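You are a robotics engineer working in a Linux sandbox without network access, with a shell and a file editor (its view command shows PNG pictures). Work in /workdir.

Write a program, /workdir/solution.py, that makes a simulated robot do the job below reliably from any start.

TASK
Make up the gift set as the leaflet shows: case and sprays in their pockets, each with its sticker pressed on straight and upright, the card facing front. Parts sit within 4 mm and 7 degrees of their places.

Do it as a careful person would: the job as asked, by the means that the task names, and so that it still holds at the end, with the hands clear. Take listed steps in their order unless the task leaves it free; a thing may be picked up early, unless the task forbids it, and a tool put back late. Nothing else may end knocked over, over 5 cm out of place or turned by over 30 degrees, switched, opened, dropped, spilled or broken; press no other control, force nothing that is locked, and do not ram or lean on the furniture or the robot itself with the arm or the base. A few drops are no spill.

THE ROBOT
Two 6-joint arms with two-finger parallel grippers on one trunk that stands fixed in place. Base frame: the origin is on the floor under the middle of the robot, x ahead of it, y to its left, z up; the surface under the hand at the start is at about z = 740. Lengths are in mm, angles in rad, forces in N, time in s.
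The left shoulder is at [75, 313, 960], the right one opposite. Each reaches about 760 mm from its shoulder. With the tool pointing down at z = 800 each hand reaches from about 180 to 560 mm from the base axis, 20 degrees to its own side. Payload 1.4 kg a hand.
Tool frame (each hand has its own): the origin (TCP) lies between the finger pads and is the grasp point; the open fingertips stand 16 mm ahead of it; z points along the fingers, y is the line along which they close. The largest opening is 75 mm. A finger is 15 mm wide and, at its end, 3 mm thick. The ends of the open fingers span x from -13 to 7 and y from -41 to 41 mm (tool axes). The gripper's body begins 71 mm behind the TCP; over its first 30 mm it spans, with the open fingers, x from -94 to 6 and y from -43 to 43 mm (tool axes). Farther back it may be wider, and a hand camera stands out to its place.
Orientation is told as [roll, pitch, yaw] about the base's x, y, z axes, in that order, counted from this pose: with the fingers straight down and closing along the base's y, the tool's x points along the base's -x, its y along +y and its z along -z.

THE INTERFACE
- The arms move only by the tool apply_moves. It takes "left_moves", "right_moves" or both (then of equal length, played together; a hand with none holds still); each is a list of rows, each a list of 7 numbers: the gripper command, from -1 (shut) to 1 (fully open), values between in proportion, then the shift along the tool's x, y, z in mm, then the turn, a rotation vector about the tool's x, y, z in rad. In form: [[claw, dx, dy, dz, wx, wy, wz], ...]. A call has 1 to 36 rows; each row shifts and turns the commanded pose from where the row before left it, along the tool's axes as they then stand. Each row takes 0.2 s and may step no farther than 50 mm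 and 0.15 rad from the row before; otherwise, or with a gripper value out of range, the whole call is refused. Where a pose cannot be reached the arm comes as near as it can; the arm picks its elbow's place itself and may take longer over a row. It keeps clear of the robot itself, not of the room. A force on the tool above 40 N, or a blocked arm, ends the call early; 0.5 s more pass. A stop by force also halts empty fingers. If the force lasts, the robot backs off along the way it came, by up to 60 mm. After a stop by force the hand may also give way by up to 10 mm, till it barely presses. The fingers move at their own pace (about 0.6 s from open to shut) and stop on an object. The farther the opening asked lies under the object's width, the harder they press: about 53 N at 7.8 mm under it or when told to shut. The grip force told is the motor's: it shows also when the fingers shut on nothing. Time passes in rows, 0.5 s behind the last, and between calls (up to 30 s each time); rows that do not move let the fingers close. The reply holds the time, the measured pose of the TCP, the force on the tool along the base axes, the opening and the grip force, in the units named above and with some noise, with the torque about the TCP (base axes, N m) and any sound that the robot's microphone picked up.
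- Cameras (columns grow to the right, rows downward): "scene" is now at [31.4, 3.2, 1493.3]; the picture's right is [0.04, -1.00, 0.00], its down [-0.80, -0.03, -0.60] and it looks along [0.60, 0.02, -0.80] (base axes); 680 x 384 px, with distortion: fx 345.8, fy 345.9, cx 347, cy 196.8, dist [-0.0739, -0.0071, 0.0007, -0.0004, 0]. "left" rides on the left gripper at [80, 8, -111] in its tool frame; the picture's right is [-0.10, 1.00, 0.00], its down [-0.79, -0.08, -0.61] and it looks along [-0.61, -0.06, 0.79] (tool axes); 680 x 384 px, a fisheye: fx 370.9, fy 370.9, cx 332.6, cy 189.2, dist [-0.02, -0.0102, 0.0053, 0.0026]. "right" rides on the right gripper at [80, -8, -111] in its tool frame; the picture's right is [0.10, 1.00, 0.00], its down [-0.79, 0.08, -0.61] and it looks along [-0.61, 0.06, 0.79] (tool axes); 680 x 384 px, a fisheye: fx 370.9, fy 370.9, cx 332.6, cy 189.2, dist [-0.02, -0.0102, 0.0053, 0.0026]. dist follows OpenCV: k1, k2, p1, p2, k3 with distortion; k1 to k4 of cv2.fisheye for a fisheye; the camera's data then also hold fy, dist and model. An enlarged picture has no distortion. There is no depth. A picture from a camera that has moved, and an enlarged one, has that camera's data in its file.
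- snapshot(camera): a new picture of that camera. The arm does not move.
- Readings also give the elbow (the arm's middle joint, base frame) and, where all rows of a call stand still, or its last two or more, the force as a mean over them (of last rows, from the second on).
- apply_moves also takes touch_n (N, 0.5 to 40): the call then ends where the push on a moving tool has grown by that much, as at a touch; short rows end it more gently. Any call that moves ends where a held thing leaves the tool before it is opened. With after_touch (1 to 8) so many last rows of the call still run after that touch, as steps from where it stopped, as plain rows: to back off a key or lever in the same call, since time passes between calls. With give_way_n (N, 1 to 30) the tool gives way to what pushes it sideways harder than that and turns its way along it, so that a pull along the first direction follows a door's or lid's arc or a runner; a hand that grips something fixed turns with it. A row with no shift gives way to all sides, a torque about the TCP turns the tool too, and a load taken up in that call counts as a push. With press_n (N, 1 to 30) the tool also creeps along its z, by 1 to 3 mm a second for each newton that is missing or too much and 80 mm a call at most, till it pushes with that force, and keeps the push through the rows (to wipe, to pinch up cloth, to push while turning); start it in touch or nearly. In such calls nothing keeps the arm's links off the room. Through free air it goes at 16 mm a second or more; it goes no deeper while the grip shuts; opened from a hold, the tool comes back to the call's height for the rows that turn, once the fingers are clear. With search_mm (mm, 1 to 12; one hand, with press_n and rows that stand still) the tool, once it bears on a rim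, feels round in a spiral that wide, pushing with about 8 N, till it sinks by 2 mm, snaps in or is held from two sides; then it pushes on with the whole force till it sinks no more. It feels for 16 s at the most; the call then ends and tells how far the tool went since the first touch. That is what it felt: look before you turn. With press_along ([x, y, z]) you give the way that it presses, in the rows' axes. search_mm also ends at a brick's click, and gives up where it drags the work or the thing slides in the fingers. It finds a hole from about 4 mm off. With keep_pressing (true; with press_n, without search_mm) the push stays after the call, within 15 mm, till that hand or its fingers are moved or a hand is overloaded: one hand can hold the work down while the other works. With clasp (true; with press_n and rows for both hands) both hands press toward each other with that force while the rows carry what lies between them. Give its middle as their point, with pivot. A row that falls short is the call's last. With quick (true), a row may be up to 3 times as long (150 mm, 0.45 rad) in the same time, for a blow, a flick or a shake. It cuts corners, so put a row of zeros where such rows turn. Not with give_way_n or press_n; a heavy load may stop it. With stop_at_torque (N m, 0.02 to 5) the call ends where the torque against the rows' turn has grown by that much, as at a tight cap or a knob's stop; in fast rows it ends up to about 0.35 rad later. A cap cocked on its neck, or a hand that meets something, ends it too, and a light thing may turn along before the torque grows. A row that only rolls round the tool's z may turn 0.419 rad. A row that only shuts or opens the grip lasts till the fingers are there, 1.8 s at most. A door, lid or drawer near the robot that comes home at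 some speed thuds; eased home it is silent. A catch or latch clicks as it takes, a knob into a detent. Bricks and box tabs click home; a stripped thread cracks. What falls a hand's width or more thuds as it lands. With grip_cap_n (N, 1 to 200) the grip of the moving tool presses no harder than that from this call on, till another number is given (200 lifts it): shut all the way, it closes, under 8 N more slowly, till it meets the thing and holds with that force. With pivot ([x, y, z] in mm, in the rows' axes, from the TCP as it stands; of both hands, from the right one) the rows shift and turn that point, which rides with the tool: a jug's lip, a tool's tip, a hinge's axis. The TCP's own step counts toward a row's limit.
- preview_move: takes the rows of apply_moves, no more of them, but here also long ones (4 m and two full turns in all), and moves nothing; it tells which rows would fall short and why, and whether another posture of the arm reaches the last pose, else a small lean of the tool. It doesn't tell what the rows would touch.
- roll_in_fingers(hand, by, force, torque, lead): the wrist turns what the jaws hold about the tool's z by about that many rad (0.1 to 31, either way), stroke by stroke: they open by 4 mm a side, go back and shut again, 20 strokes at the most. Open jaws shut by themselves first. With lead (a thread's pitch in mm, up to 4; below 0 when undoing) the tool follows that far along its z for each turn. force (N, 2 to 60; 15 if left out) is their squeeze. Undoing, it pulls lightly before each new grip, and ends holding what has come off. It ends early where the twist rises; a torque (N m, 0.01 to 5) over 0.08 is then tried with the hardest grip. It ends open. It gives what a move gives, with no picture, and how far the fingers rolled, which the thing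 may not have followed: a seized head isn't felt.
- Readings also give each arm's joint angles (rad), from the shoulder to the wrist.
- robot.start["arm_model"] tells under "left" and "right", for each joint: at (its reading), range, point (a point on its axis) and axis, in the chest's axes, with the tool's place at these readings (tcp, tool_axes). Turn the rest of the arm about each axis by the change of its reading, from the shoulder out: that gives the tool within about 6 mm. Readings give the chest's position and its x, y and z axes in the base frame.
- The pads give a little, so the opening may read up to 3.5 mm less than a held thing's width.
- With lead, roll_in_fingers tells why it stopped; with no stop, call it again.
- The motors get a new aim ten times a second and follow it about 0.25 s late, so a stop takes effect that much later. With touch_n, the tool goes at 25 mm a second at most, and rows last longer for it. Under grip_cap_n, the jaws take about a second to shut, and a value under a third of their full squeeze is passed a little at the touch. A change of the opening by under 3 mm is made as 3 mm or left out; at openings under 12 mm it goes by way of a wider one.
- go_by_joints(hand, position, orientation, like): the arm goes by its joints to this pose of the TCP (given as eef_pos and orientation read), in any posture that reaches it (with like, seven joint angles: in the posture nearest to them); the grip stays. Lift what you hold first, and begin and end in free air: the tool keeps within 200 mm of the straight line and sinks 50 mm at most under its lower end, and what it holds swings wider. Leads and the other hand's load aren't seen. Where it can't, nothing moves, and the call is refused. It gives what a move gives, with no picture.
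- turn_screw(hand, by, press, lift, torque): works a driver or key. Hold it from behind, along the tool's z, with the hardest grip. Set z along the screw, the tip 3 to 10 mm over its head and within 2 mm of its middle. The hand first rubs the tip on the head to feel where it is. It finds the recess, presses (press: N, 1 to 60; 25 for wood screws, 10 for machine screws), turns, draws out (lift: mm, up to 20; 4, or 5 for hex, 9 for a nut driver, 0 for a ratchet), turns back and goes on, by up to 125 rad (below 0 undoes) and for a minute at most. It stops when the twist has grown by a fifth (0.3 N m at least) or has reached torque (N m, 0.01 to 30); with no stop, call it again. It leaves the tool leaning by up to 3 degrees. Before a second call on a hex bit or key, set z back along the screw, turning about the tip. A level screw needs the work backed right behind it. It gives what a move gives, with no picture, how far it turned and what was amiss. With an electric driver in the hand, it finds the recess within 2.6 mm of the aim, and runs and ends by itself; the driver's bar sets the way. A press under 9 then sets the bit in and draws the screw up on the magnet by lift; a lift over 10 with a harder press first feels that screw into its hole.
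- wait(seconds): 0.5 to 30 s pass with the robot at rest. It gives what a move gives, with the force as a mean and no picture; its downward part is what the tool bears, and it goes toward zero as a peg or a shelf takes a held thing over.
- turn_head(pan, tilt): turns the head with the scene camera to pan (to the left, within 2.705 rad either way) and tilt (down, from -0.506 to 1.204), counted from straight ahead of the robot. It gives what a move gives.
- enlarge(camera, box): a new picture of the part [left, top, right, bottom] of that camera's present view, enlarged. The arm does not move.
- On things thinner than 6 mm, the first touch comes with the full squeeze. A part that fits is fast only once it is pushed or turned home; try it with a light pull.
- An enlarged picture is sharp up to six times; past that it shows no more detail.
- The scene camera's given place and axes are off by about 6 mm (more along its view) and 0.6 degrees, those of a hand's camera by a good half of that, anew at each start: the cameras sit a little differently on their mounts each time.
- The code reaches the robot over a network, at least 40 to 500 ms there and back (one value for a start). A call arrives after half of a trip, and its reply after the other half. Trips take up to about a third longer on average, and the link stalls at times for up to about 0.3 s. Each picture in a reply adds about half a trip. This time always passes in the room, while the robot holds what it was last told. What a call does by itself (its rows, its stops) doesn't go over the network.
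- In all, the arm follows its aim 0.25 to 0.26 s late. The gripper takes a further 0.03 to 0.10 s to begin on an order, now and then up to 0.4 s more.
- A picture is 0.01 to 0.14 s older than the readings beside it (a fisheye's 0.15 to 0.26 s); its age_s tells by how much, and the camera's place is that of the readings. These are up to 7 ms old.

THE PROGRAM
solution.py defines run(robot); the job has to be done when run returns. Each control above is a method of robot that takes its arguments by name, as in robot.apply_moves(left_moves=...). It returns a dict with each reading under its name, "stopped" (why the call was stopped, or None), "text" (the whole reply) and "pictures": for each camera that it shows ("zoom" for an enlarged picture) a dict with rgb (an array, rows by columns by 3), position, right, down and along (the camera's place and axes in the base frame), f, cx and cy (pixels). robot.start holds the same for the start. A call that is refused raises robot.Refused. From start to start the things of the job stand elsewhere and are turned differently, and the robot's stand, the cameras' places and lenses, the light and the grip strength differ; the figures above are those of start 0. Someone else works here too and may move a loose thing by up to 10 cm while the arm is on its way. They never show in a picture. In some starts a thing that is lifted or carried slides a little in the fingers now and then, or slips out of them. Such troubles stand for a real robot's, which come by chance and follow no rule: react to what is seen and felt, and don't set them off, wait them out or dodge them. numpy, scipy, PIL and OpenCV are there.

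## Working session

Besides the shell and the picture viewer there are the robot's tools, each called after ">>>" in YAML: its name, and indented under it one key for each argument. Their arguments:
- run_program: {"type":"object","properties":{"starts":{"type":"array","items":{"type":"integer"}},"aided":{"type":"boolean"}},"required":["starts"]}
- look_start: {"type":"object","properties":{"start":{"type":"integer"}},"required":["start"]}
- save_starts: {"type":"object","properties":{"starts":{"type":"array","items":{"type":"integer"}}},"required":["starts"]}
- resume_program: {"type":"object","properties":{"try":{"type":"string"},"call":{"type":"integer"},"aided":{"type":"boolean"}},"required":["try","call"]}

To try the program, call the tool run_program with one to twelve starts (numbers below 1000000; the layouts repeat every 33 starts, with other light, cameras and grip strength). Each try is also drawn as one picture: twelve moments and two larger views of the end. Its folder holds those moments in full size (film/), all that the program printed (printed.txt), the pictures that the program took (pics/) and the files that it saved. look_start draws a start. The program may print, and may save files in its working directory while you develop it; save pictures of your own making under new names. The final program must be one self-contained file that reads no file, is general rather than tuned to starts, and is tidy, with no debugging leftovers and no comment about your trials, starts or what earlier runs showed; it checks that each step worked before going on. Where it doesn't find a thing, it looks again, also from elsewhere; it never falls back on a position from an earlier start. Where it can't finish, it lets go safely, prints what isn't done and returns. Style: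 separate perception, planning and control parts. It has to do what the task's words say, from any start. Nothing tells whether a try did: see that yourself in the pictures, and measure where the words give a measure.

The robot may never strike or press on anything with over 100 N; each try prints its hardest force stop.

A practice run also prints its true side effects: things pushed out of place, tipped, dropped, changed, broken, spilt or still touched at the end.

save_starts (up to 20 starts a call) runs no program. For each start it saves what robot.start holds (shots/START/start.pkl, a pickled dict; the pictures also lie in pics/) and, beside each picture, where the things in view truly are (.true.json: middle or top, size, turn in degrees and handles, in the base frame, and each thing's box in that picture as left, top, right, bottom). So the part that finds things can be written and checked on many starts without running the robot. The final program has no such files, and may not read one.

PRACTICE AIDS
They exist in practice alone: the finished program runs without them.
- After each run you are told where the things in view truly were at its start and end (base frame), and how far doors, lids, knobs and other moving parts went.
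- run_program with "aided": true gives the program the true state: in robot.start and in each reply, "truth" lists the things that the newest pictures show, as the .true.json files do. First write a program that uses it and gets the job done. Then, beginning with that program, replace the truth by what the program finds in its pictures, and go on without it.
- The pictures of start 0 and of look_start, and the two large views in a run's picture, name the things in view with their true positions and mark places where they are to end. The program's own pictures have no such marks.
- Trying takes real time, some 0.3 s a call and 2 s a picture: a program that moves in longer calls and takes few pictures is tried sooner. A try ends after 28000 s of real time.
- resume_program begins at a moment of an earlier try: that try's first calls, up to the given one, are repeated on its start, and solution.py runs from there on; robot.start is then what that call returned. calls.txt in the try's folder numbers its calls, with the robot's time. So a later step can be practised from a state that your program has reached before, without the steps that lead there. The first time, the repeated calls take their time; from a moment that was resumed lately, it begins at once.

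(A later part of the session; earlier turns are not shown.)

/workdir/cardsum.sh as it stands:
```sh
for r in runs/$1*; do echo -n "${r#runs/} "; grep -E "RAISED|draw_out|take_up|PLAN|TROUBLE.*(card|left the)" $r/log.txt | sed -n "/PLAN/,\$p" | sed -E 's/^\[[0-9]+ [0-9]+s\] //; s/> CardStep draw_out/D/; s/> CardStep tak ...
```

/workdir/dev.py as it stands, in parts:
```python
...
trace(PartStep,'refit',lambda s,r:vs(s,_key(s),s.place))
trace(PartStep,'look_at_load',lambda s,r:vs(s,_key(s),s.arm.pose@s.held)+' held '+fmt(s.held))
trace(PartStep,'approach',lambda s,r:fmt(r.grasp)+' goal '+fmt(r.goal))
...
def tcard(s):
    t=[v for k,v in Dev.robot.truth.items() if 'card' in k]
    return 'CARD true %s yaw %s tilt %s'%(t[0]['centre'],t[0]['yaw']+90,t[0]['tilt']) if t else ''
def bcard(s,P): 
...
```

>>> run_program:
  starts: [7326,7327,7328,7329,7330,7331,7332,7333,7334,7335,7336,7337]
  aided: true

```text
start 7326: the program ran to its end; ended at 164 s after 116 calls; force stops 0; side effects: none; picture: runs/084_start7326/film.png
truly, at the start (base frame, mm): yellow mask case middle [494.0, 172.0, 759.0], turned 89.0 degrees; pink pocket spray middle [499.0, 347.0, 765.0], turned -95.0 degrees; blue pocket spray middle [476.0, 260.0, 765.0], turned 73.0 degrees; navy sticker middle [556.0, -260.0, 814.0], turned -90.0 degrees; green sticker middle [543.0, -320.0, 814.0], turned -90.0 degrees; orange sticker middle [543.0, -200.0, 814.0], turned -90.0 degrees; yellow greeting card middle [628.0, 290.0, 811.0], turned -90.0 degrees; pen pot middle [-15.0, 630.0, 799.0], turned 180.0 degrees; sticker peel block middle [572.0, -260.0, 781.0], turned -90.0 degrees
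truly, at the end (base frame, mm): yellow mask case middle [494.0, 172.0, 759.0], turned 89.0 degrees; pink pocket spray middle [499.0, 347.0, 765.0], turned -95.0 degrees; blue pocket spray middle [476.0, 260.0, 765.0], turned 73.0 degrees; navy sticker middle [556.0, -260.0, 814.0], turned -90.0 degrees; green sticker middle [543.0, -320.0, 814.0], turned -90.0 degrees; orange sticker middle [543.0, -200.0, 814.0], turned -90.0 degrees; yellow greeting card middle [565.0, 4.0, 814.0], turned -90.0 degrees; sticker peel block middle [572.0, -260.0, 781.0], turned -90.0 degrees; gift box middle [501.0, 5.0, 760.0], turned -90.0 degrees; gift set board middle [545.0, 5.0, 753.0], turned -90.0 degrees; pen pot middle [-15.0, 630.0, 799.0], turned 180.0 degrees; gift set leaflet middle [815.0, 2.0, 873.0], turned -89.0 degrees

start 7327: the program ran to its end; ended at 197 s after 119 calls; force stops 0; side effects: none; picture: runs/084_start7327/film.png
truly, at the start (base frame, mm): yellow mask case middle [490.0, 142.0, 759.0], turned -88.0 degrees; pink pocket spray middle [479.0, 334.0, 765.0], turned 9.0 degrees; blue pocket spray middle [496.0, 219.0, 765.0], turned -86.0 degrees; navy sticker middle [556.0, -310.0, 814.0], turned -90.0 degrees; green sticker middle [543.0, -370.0, 814.0], turned -90.0 degrees; orange sticker middle [543.0, -250.0, 814.0], turned -90.0 degrees; yellow greeting card middle [627.0, 240.0, 811.0], turned -90.0 degrees; pen pot middle [-15.0, 580.0, 799.0], turned 180.0 degrees; sticker peel block middle [572.0, -310.0, 781.0], turned -90.0 degrees
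truly, at the end (base frame, mm): yellow mask case middle [490.0, 142.0, 759.0], turned -88.0 degrees; pink pocket spray middle [480.0, 334.0, 765.0], turned 9.0 degrees; blue pocket spray middle [496.0, 219.0, 765.0], turned -86.0 degrees; navy sticker middle [556.0, -310.0, 814.0], turned -90.0 degrees; green sticker middle [543.0, -370.0, 814.0], turned -90.0 degrees; orange sticker middle [543.0, -250.0, 814.0], turned -90.0 degrees; yellow greeting card middle [561.0, -45.0, 814.0], turned -90.0 degrees; sticker peel block middle [572.0, -310.0, 781.0], turned -90.0 degrees; gift box middle [499.0, -46.0, 760.0], turned -90.0 degrees; gift set board middle [545.0, -45.0, 753.0], turned -90.0 degrees; pen pot middle [-15.0, 580.0, 799.0], turned 180.0 degrees; gift set leaflet middle [807.0, -83.0, 873.0], turned -89.0 degrees

start 7328: the program crashed; ended at 55 s after 41 calls; force stops 0; side effects: none; picture: runs/084_start7328/film.png
truly, at the start (base frame, mm): yellow mask case middle [490.0, 242.0, 759.0], turned -88.0 degrees; pink pocket spray middle [517.0, 426.0, 765.0], turned -17.0 degrees; blue pocket spray middle [496.0, 319.0, 765.0], turned -86.0 degrees; navy sticker middle [556.0, -210.0, 814.0], turned -90.0 degrees; green sticker middle [543.0, -270.0, 814.0], turned -90.0 degrees; orange sticker middle [543.0, -150.0, 814.0], turned -90.0 degrees; yellow greeting card middle [627.0, 340.0, 811.0], turned -90.0 degrees; pen pot middle [-15.0, 680.0, 799.0], turned 180.0 degrees; sticker peel block middle [572.0, -210.0, 781.0], turned -90.0 degrees
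truly, at the end (base frame, mm): yellow mask case middle [490.0, 242.0, 759.0], turned -88.0 degrees; pink pocket spray middle [517.0, 426.0, 765.0], turned -17.0 degrees; blue pocket spray middle [496.0, 319.0, 765.0], turned -86.0 degrees; navy sticker middle [556.0, -210.0, 814.0], turned -90.0 degrees; green sticker middle [543.0, -270.0, 814.0], turned -90.0 degrees; orange sticker middle [543.0, -150.0, 814.0], turned -90.0 degrees; yellow greeting card middle [627.0, 340.0, 811.0], turned -90.0 degrees; gift box middle [500.0, 55.0, 760.0], turned -90.0 degrees; gift set board middle [545.0, 55.0, 753.0], turned -90.0 degrees; sticker peel block middle [572.0, -210.0, 781.0], turned -90.0 degrees; pen pot middle [-15.0, 680.0, 799.0], turned 180.0 degrees; gift set leaflet middle [813.0, -4.0, 873.0], turned -91.0 degrees
Traceback (most recent call last):
  File "solution.py", line 2447, in run
    robot=Spy(robot);W=Workplace(robot);W.prepare();S=CardStep(W);checkpoint('card',W)
                                        ~~~~~~~~~^^
  File "solution.py", line 1623, in prepare
    self.calibrate(arm)
    ~~~~~~~~~~~~~~^^^^^
  File "solution.py", line 1643, in calibrate
    raise Trouble(f"the {arm.side} hand's camera does not see the gift box")
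<run_path>.Trouble: the right hand's camera does not see the gift box

start 7329: the program ran to its end; ended at 156 s after 105 calls; force stops 0; side effects: none; picture: runs/084_start7329/film.png
truly, at the start (base frame, mm): yellow mask case middle [490.0, 192.0, 759.0], turned -88.0 degrees; pink pocket spray middle [499.0, 347.0, 765.0], turned -95.0 degrees; blue pocket spray middle [496.0, 269.0, 765.0], turned -86.0 degrees; navy sticker middle [556.0, -260.0, 814.0], turned -90.0 degrees; green sticker middle [543.0, -320.0, 814.0], turned -90.0 degrees; orange sticker middle [543.0, -200.0, 814.0], turned -90.0 degrees; yellow greeting card middle [628.0, 290.0, 811.0], turned -90.0 degrees; pen pot middle [-15.0, 630.0, 799.0], turned 180.0 degrees; sticker peel block middle [572.0, -260.0, 781.0], turned -90.0 degrees
truly, at the end (base frame, mm): yellow mask case middle [490.0, 192.0, 759.0], turned -88.0 degrees; pink pocket spray middle [499.0, 347.0, 765.0], turned -95.0 degrees; blue pocket spray middle [496.0, 269.0, 765.0], turned -86.0 degrees; navy sticker middle [556.0, -260.0, 814.0], turned -90.0 degrees; green sticker middle [543.0, -320.0, 814.0], turned -90.0 degrees; orange sticker middle [543.0, -200.0, 814.0], turned -90.0 degrees; yellow greeting card middle [565.0, 5.0, 814.0], turned -90.0 degrees; sticker peel block middle [572.0, -260.0, 781.0], turned -90.0 degrees; gift box middle [500.0, 5.0, 760.0], turned -90.0 degrees; gift set board middle [545.0, 5.0, 753.0], turned -90.0 degrees; pen pot middle [-15.0, 630.0, 799.0], turned 180.0 degrees; gift set leaflet middle [820.0, 50.0, 873.0], turned -88.0 degrees

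start 7330: the program ran to its end; ended at 148 s after 105 calls; force stops 0; side effects: none; picture: runs/084_start7330/film.png
truly, at the start (base frame, mm): yellow mask case middle [490.0, 192.0, 759.0], turned -88.0 degrees; pink pocket spray middle [499.0, 347.0, 765.0], turned -95.0 degrees; blue pocket spray middle [496.0, 269.0, 765.0], turned -86.0 degrees; navy sticker middle [556.0, -260.0, 814.0], turned -90.0 degrees; green sticker middle [543.0, -320.0, 814.0], turned -90.0 degrees; orange sticker middle [543.0, -200.0, 814.0], turned -90.0 degrees; yellow greeting card middle [628.0, 290.0, 811.0], turned -90.0 degrees; sticker peel block middle [572.0, -260.0, 781.0], turned -90.0 degrees; gift box middle [500.0, 5.0, 760.0], turned -90.0 degrees; gift set board middle [545.0, 5.0, 753.0], turned -90.0 degrees
truly, at the end (base frame, mm): yellow mask case middle [490.0, 192.0, 759.0], turned -88.0 degrees; pink pocket spray middle [499.0, 347.0, 765.0], turned -95.0 degrees; blue pocket spray middle [496.0, 269.0, 765.0], turned -86.0 degrees; navy sticker middle [556.0, -260.0, 814.0], turned -90.0 degrees; green sticker middle [543.0, -320.0, 814.0], turned -90.0 degrees; orange sticker middle [543.0, -200.0, 814.0], turned -90.0 degrees; yellow greeting card middle [564.0, 4.0, 814.0], turned -90.0 degrees; sticker peel block middle [572.0, -260.0, 781.0], turned -90.0 degrees; gift box middle [499.0, 5.0, 760.0], turned -90.0 degrees; gift set board middle [545.0, 5.0, 753.0], turned -90.0 degrees; pen pot middle [-15.0, 630.0, 799.0], turned 180.0 degrees; gift set leaflet middle [809.0, 10.0, 873.0], turned -89.0 degrees

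start 7331: the program ran to its end; ended at 144 s after 99 calls; force stops 0; side effects: none; picture: runs/084_start7331/film.png
truly, at the start (base frame, mm): yellow mask case middle [490.0, 142.0, 759.0], turned -88.0 degrees; pink pocket spray middle [503.0, 337.0, 765.0], turned 28.0 degrees; blue pocket spray middle [496.0, 219.0, 765.0], turned -86.0 degrees; navy sticker middle [556.0, -310.0, 814.0], turned -90.0 degrees; green sticker middle [543.0, -370.0, 814.0], turned -90.0 degrees; orange sticker middle [543.0, -250.0, 814.0], turned -90.0 degrees; yellow greeting card middle [628.0, 240.0, 811.0], turned -90.0 degrees; pen pot middle [-15.0, 580.0, 799.0], turned 180.0 degrees; sticker peel block middle [572.0, -310.0, 781.0], turned -90.0 degrees
truly, at the end (base frame, mm): yellow mask case middle [490.0, 142.0, 759.0], turned -88.0 degrees; pink pocket spray middle [503.0, 337.0, 765.0], turned 28.0 degrees; blue pocket spray middle [496.0, 219.0, 765.0], turned -86.0 degrees; navy sticker middle [556.0, -310.0, 814.0], turned -90.0 degrees; green sticker middle [543.0, -370.0, 814.0], turned -90.0 degrees; orange sticker middle [543.0, -250.0, 814.0], turned -90.0 degrees; yellow greeting card middle [563.0, -45.0, 814.0], turned -90.0 degrees; sticker peel block middle [572.0, -310.0, 781.0], turned -90.0 degrees; gift box middle [500.0, -45.0, 760.0], turned -90.0 degrees; gift set board middle [545.0, -45.0, 753.0], turned -90.0 degrees; pen pot middle [-15.0, 580.0, 799.0], turned 180.0 degrees; gift set leaflet middle [811.0, -62.0, 873.0], turned -89.0 degrees

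start 7332: the program ran to its end; ended at 171 s after 112 calls; force stops 0; side effects: none; picture: runs/084_start7332/film.png
truly, at the start (base frame, mm): yellow mask case middle [490.0, 142.0, 759.0], turned -88.0 degrees; pink pocket spray middle [499.0, 297.0, 765.0], turned -95.0 degrees; blue pocket spray middle [496.0, 219.0, 765.0], turned -86.0 degrees; navy sticker middle [556.0, -310.0, 814.0], turned -90.0 degrees; green sticker middle [543.0, -370.0, 814.0], turned -90.0 degrees; orange sticker middle [543.0, -250.0, 814.0], turned -90.0 degrees; yellow greeting card middle [627.0, 240.0, 811.0], turned -90.0 degrees; gift box middle [500.0, -45.0, 760.0], turned -90.0 degrees; gift set board middle [545.0, -45.0, 753.0], turned -90.0 degrees; sticker peel block middle [572.0, -310.0, 781.0], turned -90.0 degrees
truly, at the end (base frame, mm): yellow mask case middle [490.0, 142.0, 759.0], turned -88.0 degrees; pink pocket spray middle [499.0, 297.0, 765.0], turned -95.0 degrees; blue pocket spray middle [496.0, 219.0, 765.0], turned -86.0 degrees; navy sticker middle [556.0, -310.0, 814.0], turned -90.0 degrees; green sticker middle [543.0, -370.0, 814.0], turned -90.0 degrees; orange sticker middle [543.0, -250.0, 814.0], turned -90.0 degrees; yellow greeting card middle [565.0, -45.0, 814.0], turned -90.0 degrees; sticker peel block middle [572.0, -310.0, 781.0], turned -90.0 degrees; gift box middle [500.0, -45.0, 760.0], turned -90.0 degrees; gift set board middle [545.0, -45.0, 753.0], turned -90.0 degrees; gift set leaflet middle [827.0, -71.0, 873.0], turned -88.0 degrees

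start 7333: the program ran to its end; ended at 143 s after 100 calls; force stops 0; side effects: none; picture: runs/084_start7333/film.png
truly, at the start (base frame, mm): yellow mask case middle [490.0, 192.0, 759.0], turned -88.0 degrees; pink pocket spray middle [499.0, 347.0, 765.0], turned -95.0 degrees; blue pocket spray middle [496.0, 269.0, 765.0], turned -86.0 degrees; navy sticker middle [556.0, -260.0, 814.0], turned -90.0 degrees; green sticker middle [543.0, -320.0, 814.0], turned -90.0 degrees; orange sticker middle [543.0, -200.0, 814.0], turned -90.0 degrees; yellow greeting card middle [628.0, 290.0, 811.0], turned -90.0 degrees; sticker peel block middle [572.0, -260.0, 781.0], turned -90.0 degrees; gift box middle [500.0, 5.0, 760.0], turned -90.0 degrees; gift set board middle [545.0, 5.0, 753.0], turned -90.0 degrees
truly, at the end (base frame, mm): yellow mask case middle [490.0, 192.0, 759.0], turned -88.0 degrees; pink pocket spray middle [499.0, 347.0, 765.0], turned -95.0 degrees; blue pocket spray middle [496.0, 269.0, 765.0], turned -86.0 degrees; navy sticker middle [556.0, -260.0, 814.0], turned -90.0 degrees; green sticker middle [543.0, -320.0, 814.0], turned -90.0 degrees; orange sticker middle [543.0, -200.0, 814.0], turned -90.0 degrees; yellow greeting card middle [560.0, 5.0, 814.0], turned -90.0 degrees; sticker peel block middle [572.0, -260.0, 781.0], turned -90.0 degrees; gift box middle [500.0, 5.0, 760.0], turned -90.0 degrees; gift set board middle [545.0, 5.0, 753.0], turned -90.0 degrees; pen pot middle [-15.0, 630.0, 799.0], turned 180.0 degrees; gift set leaflet middle [810.0, -45.0, 873.0], turned -90.0 degrees

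start 7334: the program ran to its end; ended at 175 s after 129 calls; force stops 0; side effects: none; picture: runs/084_start7334/film.png
truly, at the start (base frame, mm): yellow mask case middle [490.0, 192.0, 759.0], turned -88.0 degrees; pink pocket spray middle [499.0, 347.0, 765.0], turned -95.0 degrees; blue pocket spray middle [496.0, 269.0, 765.0], turned -86.0 degrees; navy sticker middle [556.0, -260.0, 814.0], turned -90.0 degrees; green sticker middle [543.0, -320.0, 814.0], turned -90.0 degrees; orange sticker middle [543.0, -200.0, 814.0], turned -90.0 degrees; yellow greeting card middle [627.0, 290.0, 811.0], turned -90.0 degrees; pen pot middle [-15.0, 630.0, 799.0], turned 180.0 degrees; sticker peel block middle [572.0, -260.0, 781.0], turned -90.0 degrees
truly, at the end (base frame, mm): yellow mask case middle [490.0, 192.0, 759.0], turned -88.0 degrees; pink pocket spray middle [499.0, 347.0, 765.0], turned -95.0 degrees; blue pocket spray middle [496.0, 269.0, 765.0], turned -86.0 degrees; navy sticker middle [556.0, -260.0, 814.0], turned -90.0 degrees; green sticker middle [543.0, -320.0, 814.0], turned -90.0 degrees; orange sticker middle [543.0, -200.0, 814.0], turned -90.0 degrees; yellow greeting card middle [562.0, 5.0, 814.0], turned -90.0 degrees; sticker peel block middle [572.0, -260.0, 781.0], turned -90.0 degrees; gift box middle [499.0, 5.0, 760.0], turned -90.0 degrees; gift set board middle [545.0, 5.0, 753.0], turned -90.0 degrees; pen pot middle [-15.0, 630.0, 799.0], turned 180.0 degrees; gift set leaflet middle [817.0, 37.0, 873.0], turned -89.0 degrees

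start 7335: the program ran to its end; ended at 151 s after 102 calls; force stops 0; side effects: none; picture: runs/084_start7335/film.png
truly, at the start (base frame, mm): yellow mask case middle [490.0, 192.0, 759.0], turned -88.0 degrees; pink pocket spray middle [499.0, 347.0, 765.0], turned -95.0 degrees; blue pocket spray middle [496.0, 269.0, 765.0], turned -86.0 degrees; navy sticker middle [556.0, -260.0, 814.0], turned -90.0 degrees; green sticker middle [543.0, -320.0, 814.0], turned -90.0 degrees; orange sticker middle [543.0, -200.0, 814.0], turned -90.0 degrees; yellow greeting card middle [628.0, 290.0, 811.0], turned -90.0 degrees; gift box middle [500.0, 5.0, 760.0], turned -90.0 degrees; sticker peel block middle [572.0, -260.0, 781.0], turned -90.0 degrees; gift set board middle [545.0, 5.0, 753.0], turned -90.0 degrees
truly, at the end (base frame, mm): yellow mask case middle [490.0, 192.0, 759.0], turned -88.0 degrees; pink pocket spray middle [499.0, 347.0, 765.0], turned -95.0 degrees; blue pocket spray middle [496.0, 269.0, 765.0], turned -86.0 degrees; navy sticker middle [556.0, -260.0, 814.0], turned -90.0 degrees; green sticker middle [543.0, -320.0, 814.0], turned -90.0 degrees; orange sticker middle [543.0, -200.0, 814.0], turned -90.0 degrees; yellow greeting card middle [561.0, 5.0, 814.0], turned -90.0 degrees; sticker peel block middle [572.0, -260.0, 781.0], turned -90.0 degrees; gift box middle [500.0, 5.0, 760.0], turned -90.0 degrees; gift set board middle [545.0, 5.0, 753.0], turned -90.0 degrees; pen pot middle [-15.0, 630.0, 799.0], turned 180.0 degrees

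start 7336: the program ran to its end; ended at 159 s after 101 calls; force stops 0; side effects: none; picture: runs/084_start7336/film.png
truly, at the start (base frame, mm): yellow mask case middle [490.0, 242.0, 759.0], turned -88.0 degrees; pink pocket spray middle [470.0, 401.0, 765.0], turned 97.0 degrees; blue pocket spray middle [496.0, 319.0, 765.0], turned -86.0 degrees; navy sticker middle [556.0, -210.0, 814.0], turned -90.0 degrees; green sticker middle [543.0, -270.0, 814.0], turned -90.0 degrees; orange sticker middle [543.0, -150.0, 814.0], turned -90.0 degrees; yellow greeting card middle [627.0, 340.0, 811.0], turned -90.0 degrees; pen pot middle [-15.0, 680.0, 799.0], turned 180.0 degrees; sticker peel block middle [572.0, -210.0, 781.0], turned -90.0 degrees
truly, at the end (base frame, mm): yellow mask case middle [490.0, 242.0, 759.0], turned -88.0 degrees; pink pocket spray middle [470.0, 401.0, 765.0], turned 97.0 degrees; blue pocket spray middle [496.0, 319.0, 765.0], turned -86.0 degrees; navy sticker middle [556.0, -210.0, 814.0], turned -90.0 degrees; green sticker middle [543.0, -270.0, 814.0], turned -90.0 degrees; orange sticker middle [543.0, -150.0, 814.0], turned -90.0 degrees; yellow greeting card middle [564.0, 55.0, 814.0], turned -90.0 degrees; sticker peel block middle [572.0, -210.0, 781.0], turned -90.0 degrees; gift box middle [500.0, 55.0, 760.0], turned -90.0 degrees; gift set board middle [545.0, 55.0, 753.0], turned -90.0 degrees; pen pot middle [-15.0, 680.0, 799.0], turned 180.0 degrees; gift set leaflet middle [811.0, 48.0, 873.0], turned -88.0 degrees

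start 7337: the program ran to its end; ended at 210 s after 132 calls; force stops 0; side effects: none; picture: runs/084_start7337/film.png
truly, at the start (base frame, mm): yellow mask case middle [490.0, 192.0, 759.0], turned -88.0 degrees; pink pocket spray middle [499.0, 347.0, 765.0], turned -95.0 degrees; blue pocket spray middle [496.0, 269.0, 765.0], turned -86.0 degrees; navy sticker middle [556.0, -260.0, 814.0], turned -90.0 degrees; green sticker middle [543.0, -320.0, 814.0], turned -90.0 degrees; orange sticker middle [543.0, -200.0, 814.0], turned -90.0 degrees; yellow greeting card middle [628.0, 290.0, 811.0], turned -90.0 degrees; pen pot middle [-15.0, 630.0, 799.0], turned 180.0 degrees; sticker peel block middle [572.0, -260.0, 781.0], turned -90.0 degrees
truly, at the end (base frame, mm): yellow mask case middle [490.0, 192.0, 759.0], turned -88.0 degrees; pink pocket spray middle [500.0, 347.0, 765.0], turned -95.0 degrees; blue pocket spray middle [496.0, 269.0, 765.0], turned -86.0 degrees; navy sticker middle [556.0, -260.0, 814.0], turned -90.0 degrees; green sticker middle [543.0, -320.0, 814.0], turned -90.0 degrees; orange sticker middle [543.0, -200.0, 814.0], turned -90.0 degrees; yellow greeting card middle [564.0, 5.0, 814.0], turned -90.0 degrees; sticker peel block middle [572.0, -260.0, 781.0], turned -90.0 degrees; gift box middle [499.0, 5.0, 760.0], turned -90.0 degrees; gift set board middle [545.0, 5.0, 753.0], turned -90.0 degrees; pen pot middle [-15.0, 630.0, 799.0], turned 180.0 degrees; gift set leaflet middle [810.0, 13.0, 873.0], turned -89.0 degrees
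```

```bash
cd /workdir && cat runs/084_start7328/log.txt | cut -c1-220; grep -n "def prepare" -A75 src/70_job.py
```

```text
[3 2s]  fit 1 find_mount v [1] sup 0.94 seen 0.31 d [ 0.6  3.3 -1.2] [ 0.1 -0.1 -0. ]deg -> [ 0.6  3.3 -1.2] rpy[ 0.1 -0.1 -0. ]
[6 5s]  fit 2 find_mount v [2] sup 0.94 seen 0.28 d [-3.1 -1.1 -0.7] [-0.2 -0.  -0. ]deg -> [-3.1 -1.1 -0.7] rpy[-0.2 -0.  -0. ]
[11 8s]  fit 3 find_box v [4] sup 1.00 seen 1.00 d [-12.7 -11.    2. ] [-0.5 -0.3  0.2]deg -> [507.3  43.  774. ] rpy[-0.5 -0.3  0.2]
[13 8s]  fit 4 fit_part v [6] sup 0.99 seen 1.00 d [-0.  -0.  -0.4] [-0.1 -0.4  0. ]deg -> [496.7 230.1 758.6] rpy[-0.1 -0.4  2.1]
[15 8s]  fit 5 fit_part v [8] sup 0.95 seen 1.00 d [-0.3 -0.2  0. ] [ 0.7 -0.   0.1]deg -> [501.3 315.2 765. ] rpy[ 0.7 -0.1  4.4]
[17 8s]  fit 6 fit_part v [10] sup 0.86 seen 1.00 d [-2.9 -2.4 -2. ] [ 0.4 -0.5 -0.3]deg -> [517.7 417.2 763. ] rpy[-0.4 -0.5 73. ]
[19 8s]  fit 7 search_sticker v [12] sup 1.00 seen 1.00 d [-0.8 -0.3  0.2] [-0.2 -0.4  0.2]deg -> [ 551.2 -282.3  814.5] rpy[-0.2 -0.4  0.2]
[21 8s]  fit 8 search_sticker v [14] sup 1.00 seen 1.00 d [-0.1 -0.1  0.3] [-0.3 -0.6  0.2]deg -> [ 563.9 -222.1  814.6] rpy[-0.3 -0.6  0.2]
[23 8s]  fit 9 search_sticker v [16] sup 1.00 seen 1.00 d [-1.2 -0.1  0.2] [-0.1 -0.4 15.2]deg -> [ 550.8 -162.1  814.5] rpy[-0.1 -0.4  0.2]
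[25 8s]  fit 10 fit_standing_card v [18] sup 0.93 seen 0.59 d [ 4.7  1.8 -0.2] [-0.2 -2.2 -0.1]deg -> [634.7 327.8 749.8] rpy[-0.2 -2.2 -0.1]
[27 26s]  fit 11 fit_landmark v [19] sup 0.99 seen 0.86 d [-8.8 16.2 -5.4] [ 0.7  2.1 -0.2]deg -> [498.5  59.2 766.6] rpy[ 0.7  2.1 -0. ]
[29 29s]  fit 12 fit_landmark v [20] sup 0.86 seen 0.96 d [ 0.2 -0.2  0.6] [-0.3 -0.1  0.1]deg -> [507.5  42.7 772.6] rpy[-0.3 -0.1  0.3]
[31 32s]  fit 13 fit_landmark v [21] sup 0.99 seen 0.95 d [-0.5  0.9 -0.6] [0.  0.2 0.1]deg -> [506.8  43.9 771.4] rpy[0.  0.2 0.2]
[35 44s]  fit 14 fit_landmark v [22] sup 0.46 seen 0.70 d [-14.1  22.8  12.6] [-0.7  0.1  2.8]deg -> [493.3  65.8 784.6] rpy[-0.7  0.1  2.9]
[37 47s]  fit 15 fit_landmark v [23] sup 0.32 seen 0.98 d [-31.3  13.6 -13. ] [-3.4 -0.5  1. ]deg -> [476.   56.6 759. ] rpy[-3.4 -0.4  1.2]
[39 50s]  fit 16 fit_landmark v [24] sup 0.29 seen 0.91 d [-9.8 22.9  6.5] [-0.1 -1.9  2.8]deg -> [497.5  65.9 778.5] rpy[-0.2 -1.9  3. ]
[41 55s]  fit 17 fit_landmark v [25] sup 0.47 seen 0.88 d [-3.8 21.3 10.4] [ 0.2 -2.7  2.4]deg -> [503.5  64.3 782.4] rpy[ 0.1 -2.7  2.6]
[41 55s] TROUBLE the right hand's camera does not see the gift box
26:    def prepare(self):
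27-        """Clears the view, finds the things and calibrates both hands on the box."""
28-        for arm, camera in self.cameras.items():
29-            arm.go_by_joints(arm.chain.solve(rest_pose(arm)))
30-            arm.grip(FULL_OPENING)
31-            if not camera.find_mount():
32-                arm.swing(shifted(rest_pose(arm), [60, -60 * arm.sign, -30]))
33-                camera.find_mount()
34-        self.find_box()
35-        for part in PARTS:
36-            self.scene.search_part(part, self.head)
37-        for sticker in STICKERS:
38-            self.scene.search_sticker(sticker, self.head)
39-        self.scene.search_card(self.head)
40-        for arm in self.cameras:
41-            self.calibrate(arm)
42-            self.rest(arm)
43-
44-    def find_box(self):
45-        """Looks for the box, with the head turned another way each time it is not seen."""
46-        for pan, tilt in [(0.0, 0.95), (0.3, 0.85), (-0.3, 0.85), (0.0, 1.1)]:
47-            self.head.turn(pan, tilt)
48-            if self.scene.find_box():
49-                return
50-        raise Trouble("the gift box was not found")
51-
52-    def calibrate(self, arm):
53-        """Lets a hand's camera see the box from several sides."""
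54-        sightings = 0
55-        for pose in sighting_poses(self.scene, arm):
56-            self.travel(arm, pose)
57-            sightings += self.sight_box(arm)
58-            if sightings == 3:
59-                break
60-        if not sightings:
61-            raise Trouble(f"the {arm.side} hand's camera does not see the gift box")
62-
63-    def sight_box(self, arm, *in_the_way):
64-        """Sets a hand's calibration right by a picture of the box. Returns whether it could."""
65-        view = self.look(self.cameras[arm], self.scene.box_outline(), 10)
66-        return self.scene.sight_box(self.cameras[arm], view, *in_the_way)
67-
68-    def watch_from_side(self, y=0.0):
69-        """Places the right hand so that its camera sees what the left one does over the box."""
70-        if self.right.miss(watching_pose(self.scene, y), (5, 5, 5)) > 5:
71-            self.travel(self.right, watching_pose(self.scene, y))
72-            self.right.grip(FULL_OPENING)
73-            self.sight_box(self.right)
74-            self.sight_box(self.right)
75-
76-    def look(self, camera, points, margin=15.0):
77-        """A picture in which the hands and the parts that are in the way are marked."""
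78-        view = camera.look(points, margin)
79-        self.scene.hide_nearer(view, np.mean(points, 0))
80-        for arm in self.cameras:
81-            if self.cameras[arm] is not camera:
82-                for body in hand_bodies(arm.gap):
83-                    view.hide(transform(arm.pose, body))
84-        return view
85-
86-    def side_view(self, points, margin=15.0):
87-        return self.look(self.cameras[self.right], points, margin)
88-
89-    def survey(self):
90-        """Clears the head's view and sets its camera right by the box."""
91-        for arm in self.cameras:
92-            self.rest(arm)
93-        if not self.scene.align_head():
94-            self.find_box()
95-
96-    def travel(self, arm, goal, but=None, load=np.empty((0, 3)), speed=25.0):
97-        """Swings an arm to a pose on a clear way."""
98-        obstacles = Obstacles(self.scene, but).with_hand(arm.partner.pose, arm.partner.gap)
99-        for pose in plan_route(arm, goal, obstacles, load):
100-            arm.swing(pose, speed)
101-
```

```bash
cd /workdir && for r in runs/084_*; do echo "== $r"; grep -E "RAISED|reach_down|take_up|TROUBLE|look_at_load CARD|END" $r/log.txt | sed -E 's/^\[[0-9]+ [0-9]+s\] +//; s/CARD true //; s/bel .* tip in card/tip/; s/> CardStep //; s/look_at_load/L/; s/\.0//g; s/ +/ /g' | awk '/^L/{n++; if(n>2) next} {print}' | tr '\n' ';' | cut -c1-900; echo; done
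```

```text
== runs/084_start7326
RAISED 5.25 [638, 291, 827] yaw 1 tilt 4;reach_down;RAISED 5.5 [642, 291, 827] yaw 1 tilt 8;take_up;L [349, 274, 851] yaw 0 tilt 1 tip [-2. -1.2 85.6];L [353, 271, 840] yaw 0 tilt 1 tip [-2.4 47. 71.2];END [565, 4, 814] yaw 0 tilt 1;

== runs/084_start7327
RAISED 0 [633, 240, 811] yaw 0 tilt 3;RAISED 7 [639, 240, 827] yaw 0 tilt 3;reach_down;RAISED 7 [635, 240, 827] yaw 0 tilt 1;take_up;L [348, 223, 862] yaw 0 tilt 0 tip [ 0.8 1.2 72.2];L [353, 225, 842] yaw 1 tilt 1 tip [-1. 44.6 67.9];TROUBLE the card does not go into its slot;END [561, -45, 814] yaw 0 tilt 2;

== runs/084_start7328
TROUBLE the right hand's camera does not see the gift box;

== runs/084_start7329
RAISED 5.5 [638, 291, 827] yaw 0 tilt 3;reach_down;RAISED 5.75 [641, 291, 827] yaw 0 tilt 6;take_up;L [350, 275, 858] yaw 0 tilt 0 tip [-0.8 -2. 78.2];L [354, 274, 841] yaw 1 tilt 1 tip [-2.8 45.2 70. ];END [565, 5, 814] yaw 0 tilt 2;

== runs/084_start7330
RAISED 4 [637, 291, 827] yaw 0 tilt 3;reach_down;RAISED 5 [636, 291, 827] yaw 1 tilt 2;take_up;L [347, 272, 869] yaw 0 tilt 0 tip [ 1.1 0.5 66.9];L [352, 275, 842] yaw 0 tilt 1 tip [-0.3 44.7 70.8];END [564, 4, 814] yaw 0 tilt 1;

== runs/084_start7331
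RAISED 7.5 [640, 239, 827] yaw 0 tilt 3;reach_down;RAISED 7.5 [640, 238, 827] yaw 0 tilt 3;take_up;L [349, 223, 852] yaw 0 tilt 1 tip [ 0.1 2.2 81.2];L [352, 222, 842] yaw 0 tilt 0 tip [-0.7 46.4 68.1];END [563, -45, 814] yaw 0 tilt 0;

== runs/084_start7332
RAISED 4.25 [636, 240, 827] yaw 0 tilt 3;reach_down;RAISED 4.25 [640, 240, 827] yaw 0 tilt 6;take_up;L [350, 225, 850] yaw 0 tilt 4 tip [ 0.2 0.9 82.5];L [350, 223, 840] yaw 0 tilt 1 tip [ 1.5 47.5 68.9];END [565, -45, 814] yaw 0 tilt 1;

== runs/084_start7333
RAISED 7.25 [638, 290, 827] yaw 0 tilt 1;reach_down;RAISED 9.25 [643, 290, 827] yaw 0 tilt 5;take_up;L [345, 270, 859] yaw 0 tilt 0 tip [ 1.7 2.3 77.7];L [352, 273, 843] yaw 1 tilt 1 tip [ 0.1 45.4 69.9];END [560, 5, 814] yaw 0 tilt 2;

== runs/084_start7334
RAISED 1.5 [631, 288, 827] yaw 0 tilt 1;RAISED 0 [634, 289, 811] yaw 0 tilt 5;RAISED 10 [640, 290, 827] yaw 0 tilt 1;reach_down;RAISED 10 [646, 289, 809] yaw 1 tilt 3;take_up;L [347, 273, 863] yaw 0 tilt 0 tip [ 0.3 1.1 72.9];L [353, 271, 842] yaw 1 tilt 1 tip [-1.2 47.6 70. ];END [562, 5, 814] yaw 0 tilt 0;

== runs/084_start7335
RAISED 10 [640, 293, 827] yaw 6 tilt 1;reach_down;RAISED 10 [642, 294, 827] yaw 6 tilt 3;take_up;L [349, 279, 858] yaw 0 tilt 2 tip [-1.1 -5.3 75.7];L [356, 276, 842] yaw 0 tilt 1 tip [-4.2 42.7 70.4];END [561, 5, 814] yaw 0 tilt 1;

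== runs/084_start7336
RAISED 5 [637, 339, 827] yaw -1 tilt 3;reach_down;RAISED 5.5 [639, 339, 827] yaw -1 tilt 5;take_up;L [352, 321, 856] yaw 0 tilt 2 tip [-2.2 0.4 80.2];L [354, 320, 841] yaw 0 tilt 0 tip [-3.9 47.8 71.3];END [564, 55, 814] yaw 0 tilt 1;

== runs/084_start7337
RAISED 7.5 [638, 292, 827] yaw 4 tilt 2;reach_down;RAISED 0 [634, 290, 811] yaw 0 tilt 4;TROUBLE the left arm was stopped: stopped in row 3 (left hand): the held thing left the tool; the commanded pose is now the measured one;RAISED 0 [634, 290, 811] yaw 0 tilt 4;RAISED 8.5 [639, 290, 827] yaw 0 tilt 2;reach_down;RAISED 9 [641, 290, 827] yaw 0 tilt 3;take_up;L [351, 276, 861] yaw 1 tilt 1 tip [-1.7 -2.3 73.7];L [356, 273, 840] yaw 0 tilt 1 tip [-4.3 46.2 71.2];END [564, 5, 814] yaw 0 tilt 2;
```

```bash
cd /workdir && cat src/40_cameras.py && grep -n "def sight_box" -B2 -A45 src/45_scene.py && grep -n "def fit_landmark" -A30 src/45_scene.py; cat refit.py
```

```text
# ---------------------------------------------------------------------------
# Perception: the cameras
# ---------------------------------------------------------------------------

def picture_pose(picture):
    axes = np.column_stack([picture["right"], picture["down"], picture["along"]])
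    return make_pose(picture["position"], Rotation.from_matrix(axes).as_matrix())


class Lens:
    """Tells which part of a camera's picture to enlarge."""

    def __init__(self, picture):
        self.size = np.array(np.shape(picture["rgb"])[1::-1])
        self.focal = np.array([picture["f"], picture.get("fy", picture["f"])])
        self.centre = np.array([picture["cx"], picture["cy"]])
        self.bend = picture.get("dist", [0, 0])[:2]
        self.fisheye = picture.get("model") == "fisheye"

    def pixels(self, slopes):
        """Where rays with these slopes meet the distorted picture."""
        slope = norm(slopes, axis=-1, keepdims=True) + 1e-9
        radius = np.arctan(slope) if self.fisheye else np.minimum(slope, 1.4)
        radius = radius * (1 + self.bend[0] * radius ** 2 + self.bend[1] * radius ** 4)
        return slopes / slope * radius * self.focal + self.centre

    def window(self, camera, points, margin):
        """A box whose enlargement shows the points with a margin (mm) around them."""
        local = transform(inverse(camera), points)
        depth = np.maximum(local[:, 2:], 30.0)
        low = np.clip(((local[:, :2] - margin) / depth).min(0), -1.15, 1.0)
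        high = np.clip(((local[:, :2] + margin) / depth).max(0), low + 0.12, 1.15)
        if self.fisheye:
            middle, half = (low + high) / 2, (high - low).max() / 2
            middle[1] = np.clip(middle[1], -0.45, 0.45)
            half = np.array([half, min(half, 0.52 - abs(middle[1]))])
            low, high = middle - half, middle + half
        low, high = self.pixels(np.array([low, high]))
        low = np.clip(low, 0, self.size - 20)
        return [int(value) for value in (*low, *np.clip(high, low + 12, self.size))]


class Camera:
    """What all cameras share: a colour balance, taken from the white top of the box."""

    WHITE_SPOTS = np.array([[x, y, 0] for x in range(-64, 56, 4) for y in (-107, -47, 47, 107)], float)
    gains = None

    def balance(self, view, box):
        pixels = view.project(transform(box, self.WHITE_SPOTS))
        if self.gains is None and view.shows(pixels).sum() > 20:
            white = np.median(view.colours(pixels[view.shows(pixels)]), 0)
            self.gains = white.mean() / white


class HandCamera(Camera):
    """The camera on a hand. Its pictures are placed by the hand's calibrated pose."""

    def __init__(self, robot, arm):
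        self.robot, self.arm = robot, arm
        picture = robot.start["pictures"][arm.side]
        self.lens = Lens(picture)
        self.given_mount = self.mount = inverse(arm.read_pose) @ picture_pose(picture)

    @property
    def pose(self):
        return self.arm.pose @ self.mount

    def look(self, points, margin=15.0):
        """A picture of these points, taken with the arm at rest."""
        for _ in range(3):
            before = self.arm.read_pose[:3, 3]
            box = self.lens.window(self.pose, points, margin)
            picture = self.robot.enlarge(camera=self.arm.side, box=box)["pictures"]["zoom"]
            self.arm.note_pose(picture_pose(picture) @ inverse(self.given_mount))
            if norm(self.arm.read_pose[:3, 3] - before) < 1.0:
                break
        view = View(picture, self.pose, self.gains)
        for body in gripper_bodies(self.arm.gap):
            view.hide(transform(self.arm.pose, body))
        return view

    def find_mount(self):
        """Finds how the camera sits on the hand, from the outline of the open fingers."""
        fingers = [finger_sections(self.arm.gap, side) for side in (-1, 1)]
        view = self.look(transform(self.arm.pose, np.vstack([finger[0] for finger in fingers])), 35.0)
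        view.pose, view.hidden = self.mount, []
        view.hide(cuboid((-90, -90, -35), (12, 90, -35)))
        pieces = [Piece(np.vstack(sections), darker_inside, True)
                  for finger in fingers for sections in (finger[:3], finger[2:4])]
        freedom = [np.concatenate([axis * 4.0, [0, 0, 0]]) for axis in (X, Y, Z)]
        freedom += [turn_about(axis * 0.004, view.eye, np.zeros(3)) for axis in (X, Y, Z)]
        fit = fit_outline([view], pieces, np.eye(4), freedom, 1.0)
        if fit.support > 0.5:
            self.mount = inverse(fit.pose) @ self.mount
        return fit.support > 0.5

    def fit_landmark(self, view, pieces, pose, floor=-np.inf):
        """Corrects the arm's calibration by a thing whose pose is known. Returns whether it could."""
        arm, origin = self.arm, pose[:3, 3]
        freedom = np.linalg.cholesky(arm.calibration.doubt(arm.joints, origin)).T * 1.3
        fit = fit_outline([view], pieces, pose, freedom, floor=floor)
        if fit.support < 0.6 or fit.seen < 0.2:
            return False
        arm.calibration.correct(arm.joints, origin, -difference(fit.pose, pose), fit.covariance)
        view.pose = self.pose
        return True


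class HeadCamera(Camera):
    """The camera on the head."""

    def __init__(self, robot):
        self.robot = robot
        self.lens = Lens(robot.start["pictures"]["scene"])
        self.pose = picture_pose(robot.start["pictures"]["scene"])

    def turn(self, pan, tilt):
        self.robot.turn_head(pan=pan, tilt=tilt)
        self.robot.wait(seconds=0.5)
        self.pose = picture_pose(self.robot.snapshot(camera="scene")["pictures"]["scene"])

    def look(self, points, margin=15.0):
        """A picture of these points."""
        reply = self.robot.enlarge(camera="scene", box=self.lens.window(self.pose, points, margin))
        return View(reply["pictures"]["zoom"], self.pose, self.gains)
101-        return trusted(fit, 0.7)
102-
103:    def sight_box(self, camera, view, *in_the_way):
104-        """Sets a hand's calibration right by the box in one of its pictures."""
105-        hidden = list(view.hidden)
106-        for body in [*in_the_way, *(self.outline(part) for part in PARTS if part.name in self.places)]:
107-            view.hide(body)
108-        found = camera.fit_landmark(view, BOX_PIECES, self.box)
109-        if found:
110-            camera.balance(view, self.box)
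111-        view.hidden = hidden
112-        return found
113-
114-    def hide_card(self, view):
115-        if self.card is not None:
116-            view.hide(transform(self.card, cuboid((-10, -CARD_WIDTH / 2, 0), (10, CARD_WIDTH / 2, CARD_HEIGHT))))
117-
118-    def over_box(self, pose):
119-        return self.covers((0, 0), BOX_SIZE, pose[:3, 3], 25)
120-
121-    def hide_nearer(self, view, point):
122-        """Marks the parts that lie between the camera and a point as being in the way."""
123-        for part in PARTS:
124-            if part.name in self.places:
125-                if norm(self.places[part.name][:2, 3] - view.eye[:2]) < norm(point[:2] - view.eye[:2]) - 25:
126-                    view.hide(self.outline(part))
127-
128-    def fit_part(self, part, views, pose, shift=5.0, turn=5.0):
129-        """Fits a lying part. On the box it may lie at any height and askew."""
130-        if self.over_box(pose):
131-            return fit_outline(views, part.pieces, pose, freedom_of((shift, shift, 4), (2, 4, turn)), floor=BOX_Z + 1)
132-        return fit_outline(views, part.pieces, pose, freedom_of((shift, shift, 2), (1, 1.5, turn)))
133-
134-    def confirm_seated(self, part):
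135-        """Looks with the head's camera whether a part sits in its pocket, and where exactly."""
136-        pocket = self.pocket(part)
137-        view = self.head.look(self.outline(part, pocket), 20)
138-        fit = fit_outline([view], part.pieces, pocket, freedom_of((2, 1.5, 0.3), (0.5, 0.3, 1.5)), floor=BOX_Z + 1)
139-        return self.accept(part, fit) and self.is_seated(part)
140-
141-    def refit_seated(self, part, view):
142-        """Follows a part as it shifts in its pocket."""
143-        freedom = freedom_of((1, 1.5, 0), (0, 0, 1))
144-        self.accept(part, fit_outline([view], part.pieces, self.places[part.name], freedom, floor=BOX_Z + 1))
145-
146-    def orient_case(self, view):
147-        """Tells the case's ends apart in a view of its right side. The dark seam under its lid is
148-        broken by the latch in the middle of that side, and by two hinges on the other."""
# refit.py: re-runs saved fits with the present source
import sys,glob,pickle,re
import numpy as np
for f in sorted(glob.glob('/workdir/src/*.py')): exec(open(f).read())
np.set_printoptions(precision=1,suppress=True,linewidth=200)
def rundir(r): return sorted(glob.glob(f'/workdir/runs/{r}*'))[0]
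def lview(run,n,pose=None,hid=None):
    d=pickle.load(open(f'{run}/v{n:03d}.pkl','rb'));d['rgb']=cv2.imread(f'{run}/v{n:03d}.png')[...,::-1]
    v=View(d,d['pose'] if pose is None else pose,d['gains']);v.raw=np.ascontiguousarray(d['rgb'][...,::-1]);v.truth=d['truth'];v.n=n;v.hidden=hid or [];return v
def lfit(run,k):
    d=pickle.load(open(f'{run}/f{k:03d}.pkl','rb'));d['V']=[lview(run,*v) for v in d['views']];return d
def fits(run,pat):
    return [int(m.group(1)) for m in (re.search(r' fit (\d+) (%s) '%pat,l) for l in open(run+'/log.txt')) if m]
def tp(v,name):
    t=[x for k,x in v.truth.items() if name in k]
    if not t: return None
    t=t[0];return flat_pose(t['centre'],rad(t['yaw']+90))@make_pose([0,7.5*('spray' in t['name']),0])
def tw(e): return '%s %s'%(e[:3].round(1),np.degrees(e[3:]).round(1))
from mont import mont
def hitsim(v,pieces,pose,sp=2.,floor=-np.inf):
    im=v.raw.copy()
    for pc,(P,N) in zip(pieces,outline_samples(v,pieces,pose,sp)):
        s=v.shows(v.project(P))&(P[:,2]>floor)
        if not s.any(): continue
        P,N=P[s],N[s];N=N*v.grain(P);U=v.project(P);o,st=edge_candidates(v,U,N,4,pc.test,3)
        for u,n,oo,ss in zip(U,N,o,st):
            h=(ss*np.exp(-.5*oo**2)).max()
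            cv2.circle(im,tuple(int(x) for x in u*8),14,(0,255,0) if h>.25 else (0,0,255) if ss.max()<.25 else (255,0,255),-1,cv2.LINE_AA,3)
    return im
class _U(pickle.Unpickler):
    def persistent_load(s,i): return None if i=='robot' else (PARTS+STICKERS)[int(i[2:])] if i[0]=='T' else globals()[i[2:]]
    def find_class(s,m,n): return globals()[n] if n in globals() and not m.startswith(('numpy','scipy','builtins','copyreg')) else super().find_class(m,n)
def cp(r,name): return _U(open(rundir(r)+'/cp_%s.pkl'%name,'rb')).load()[1]
```

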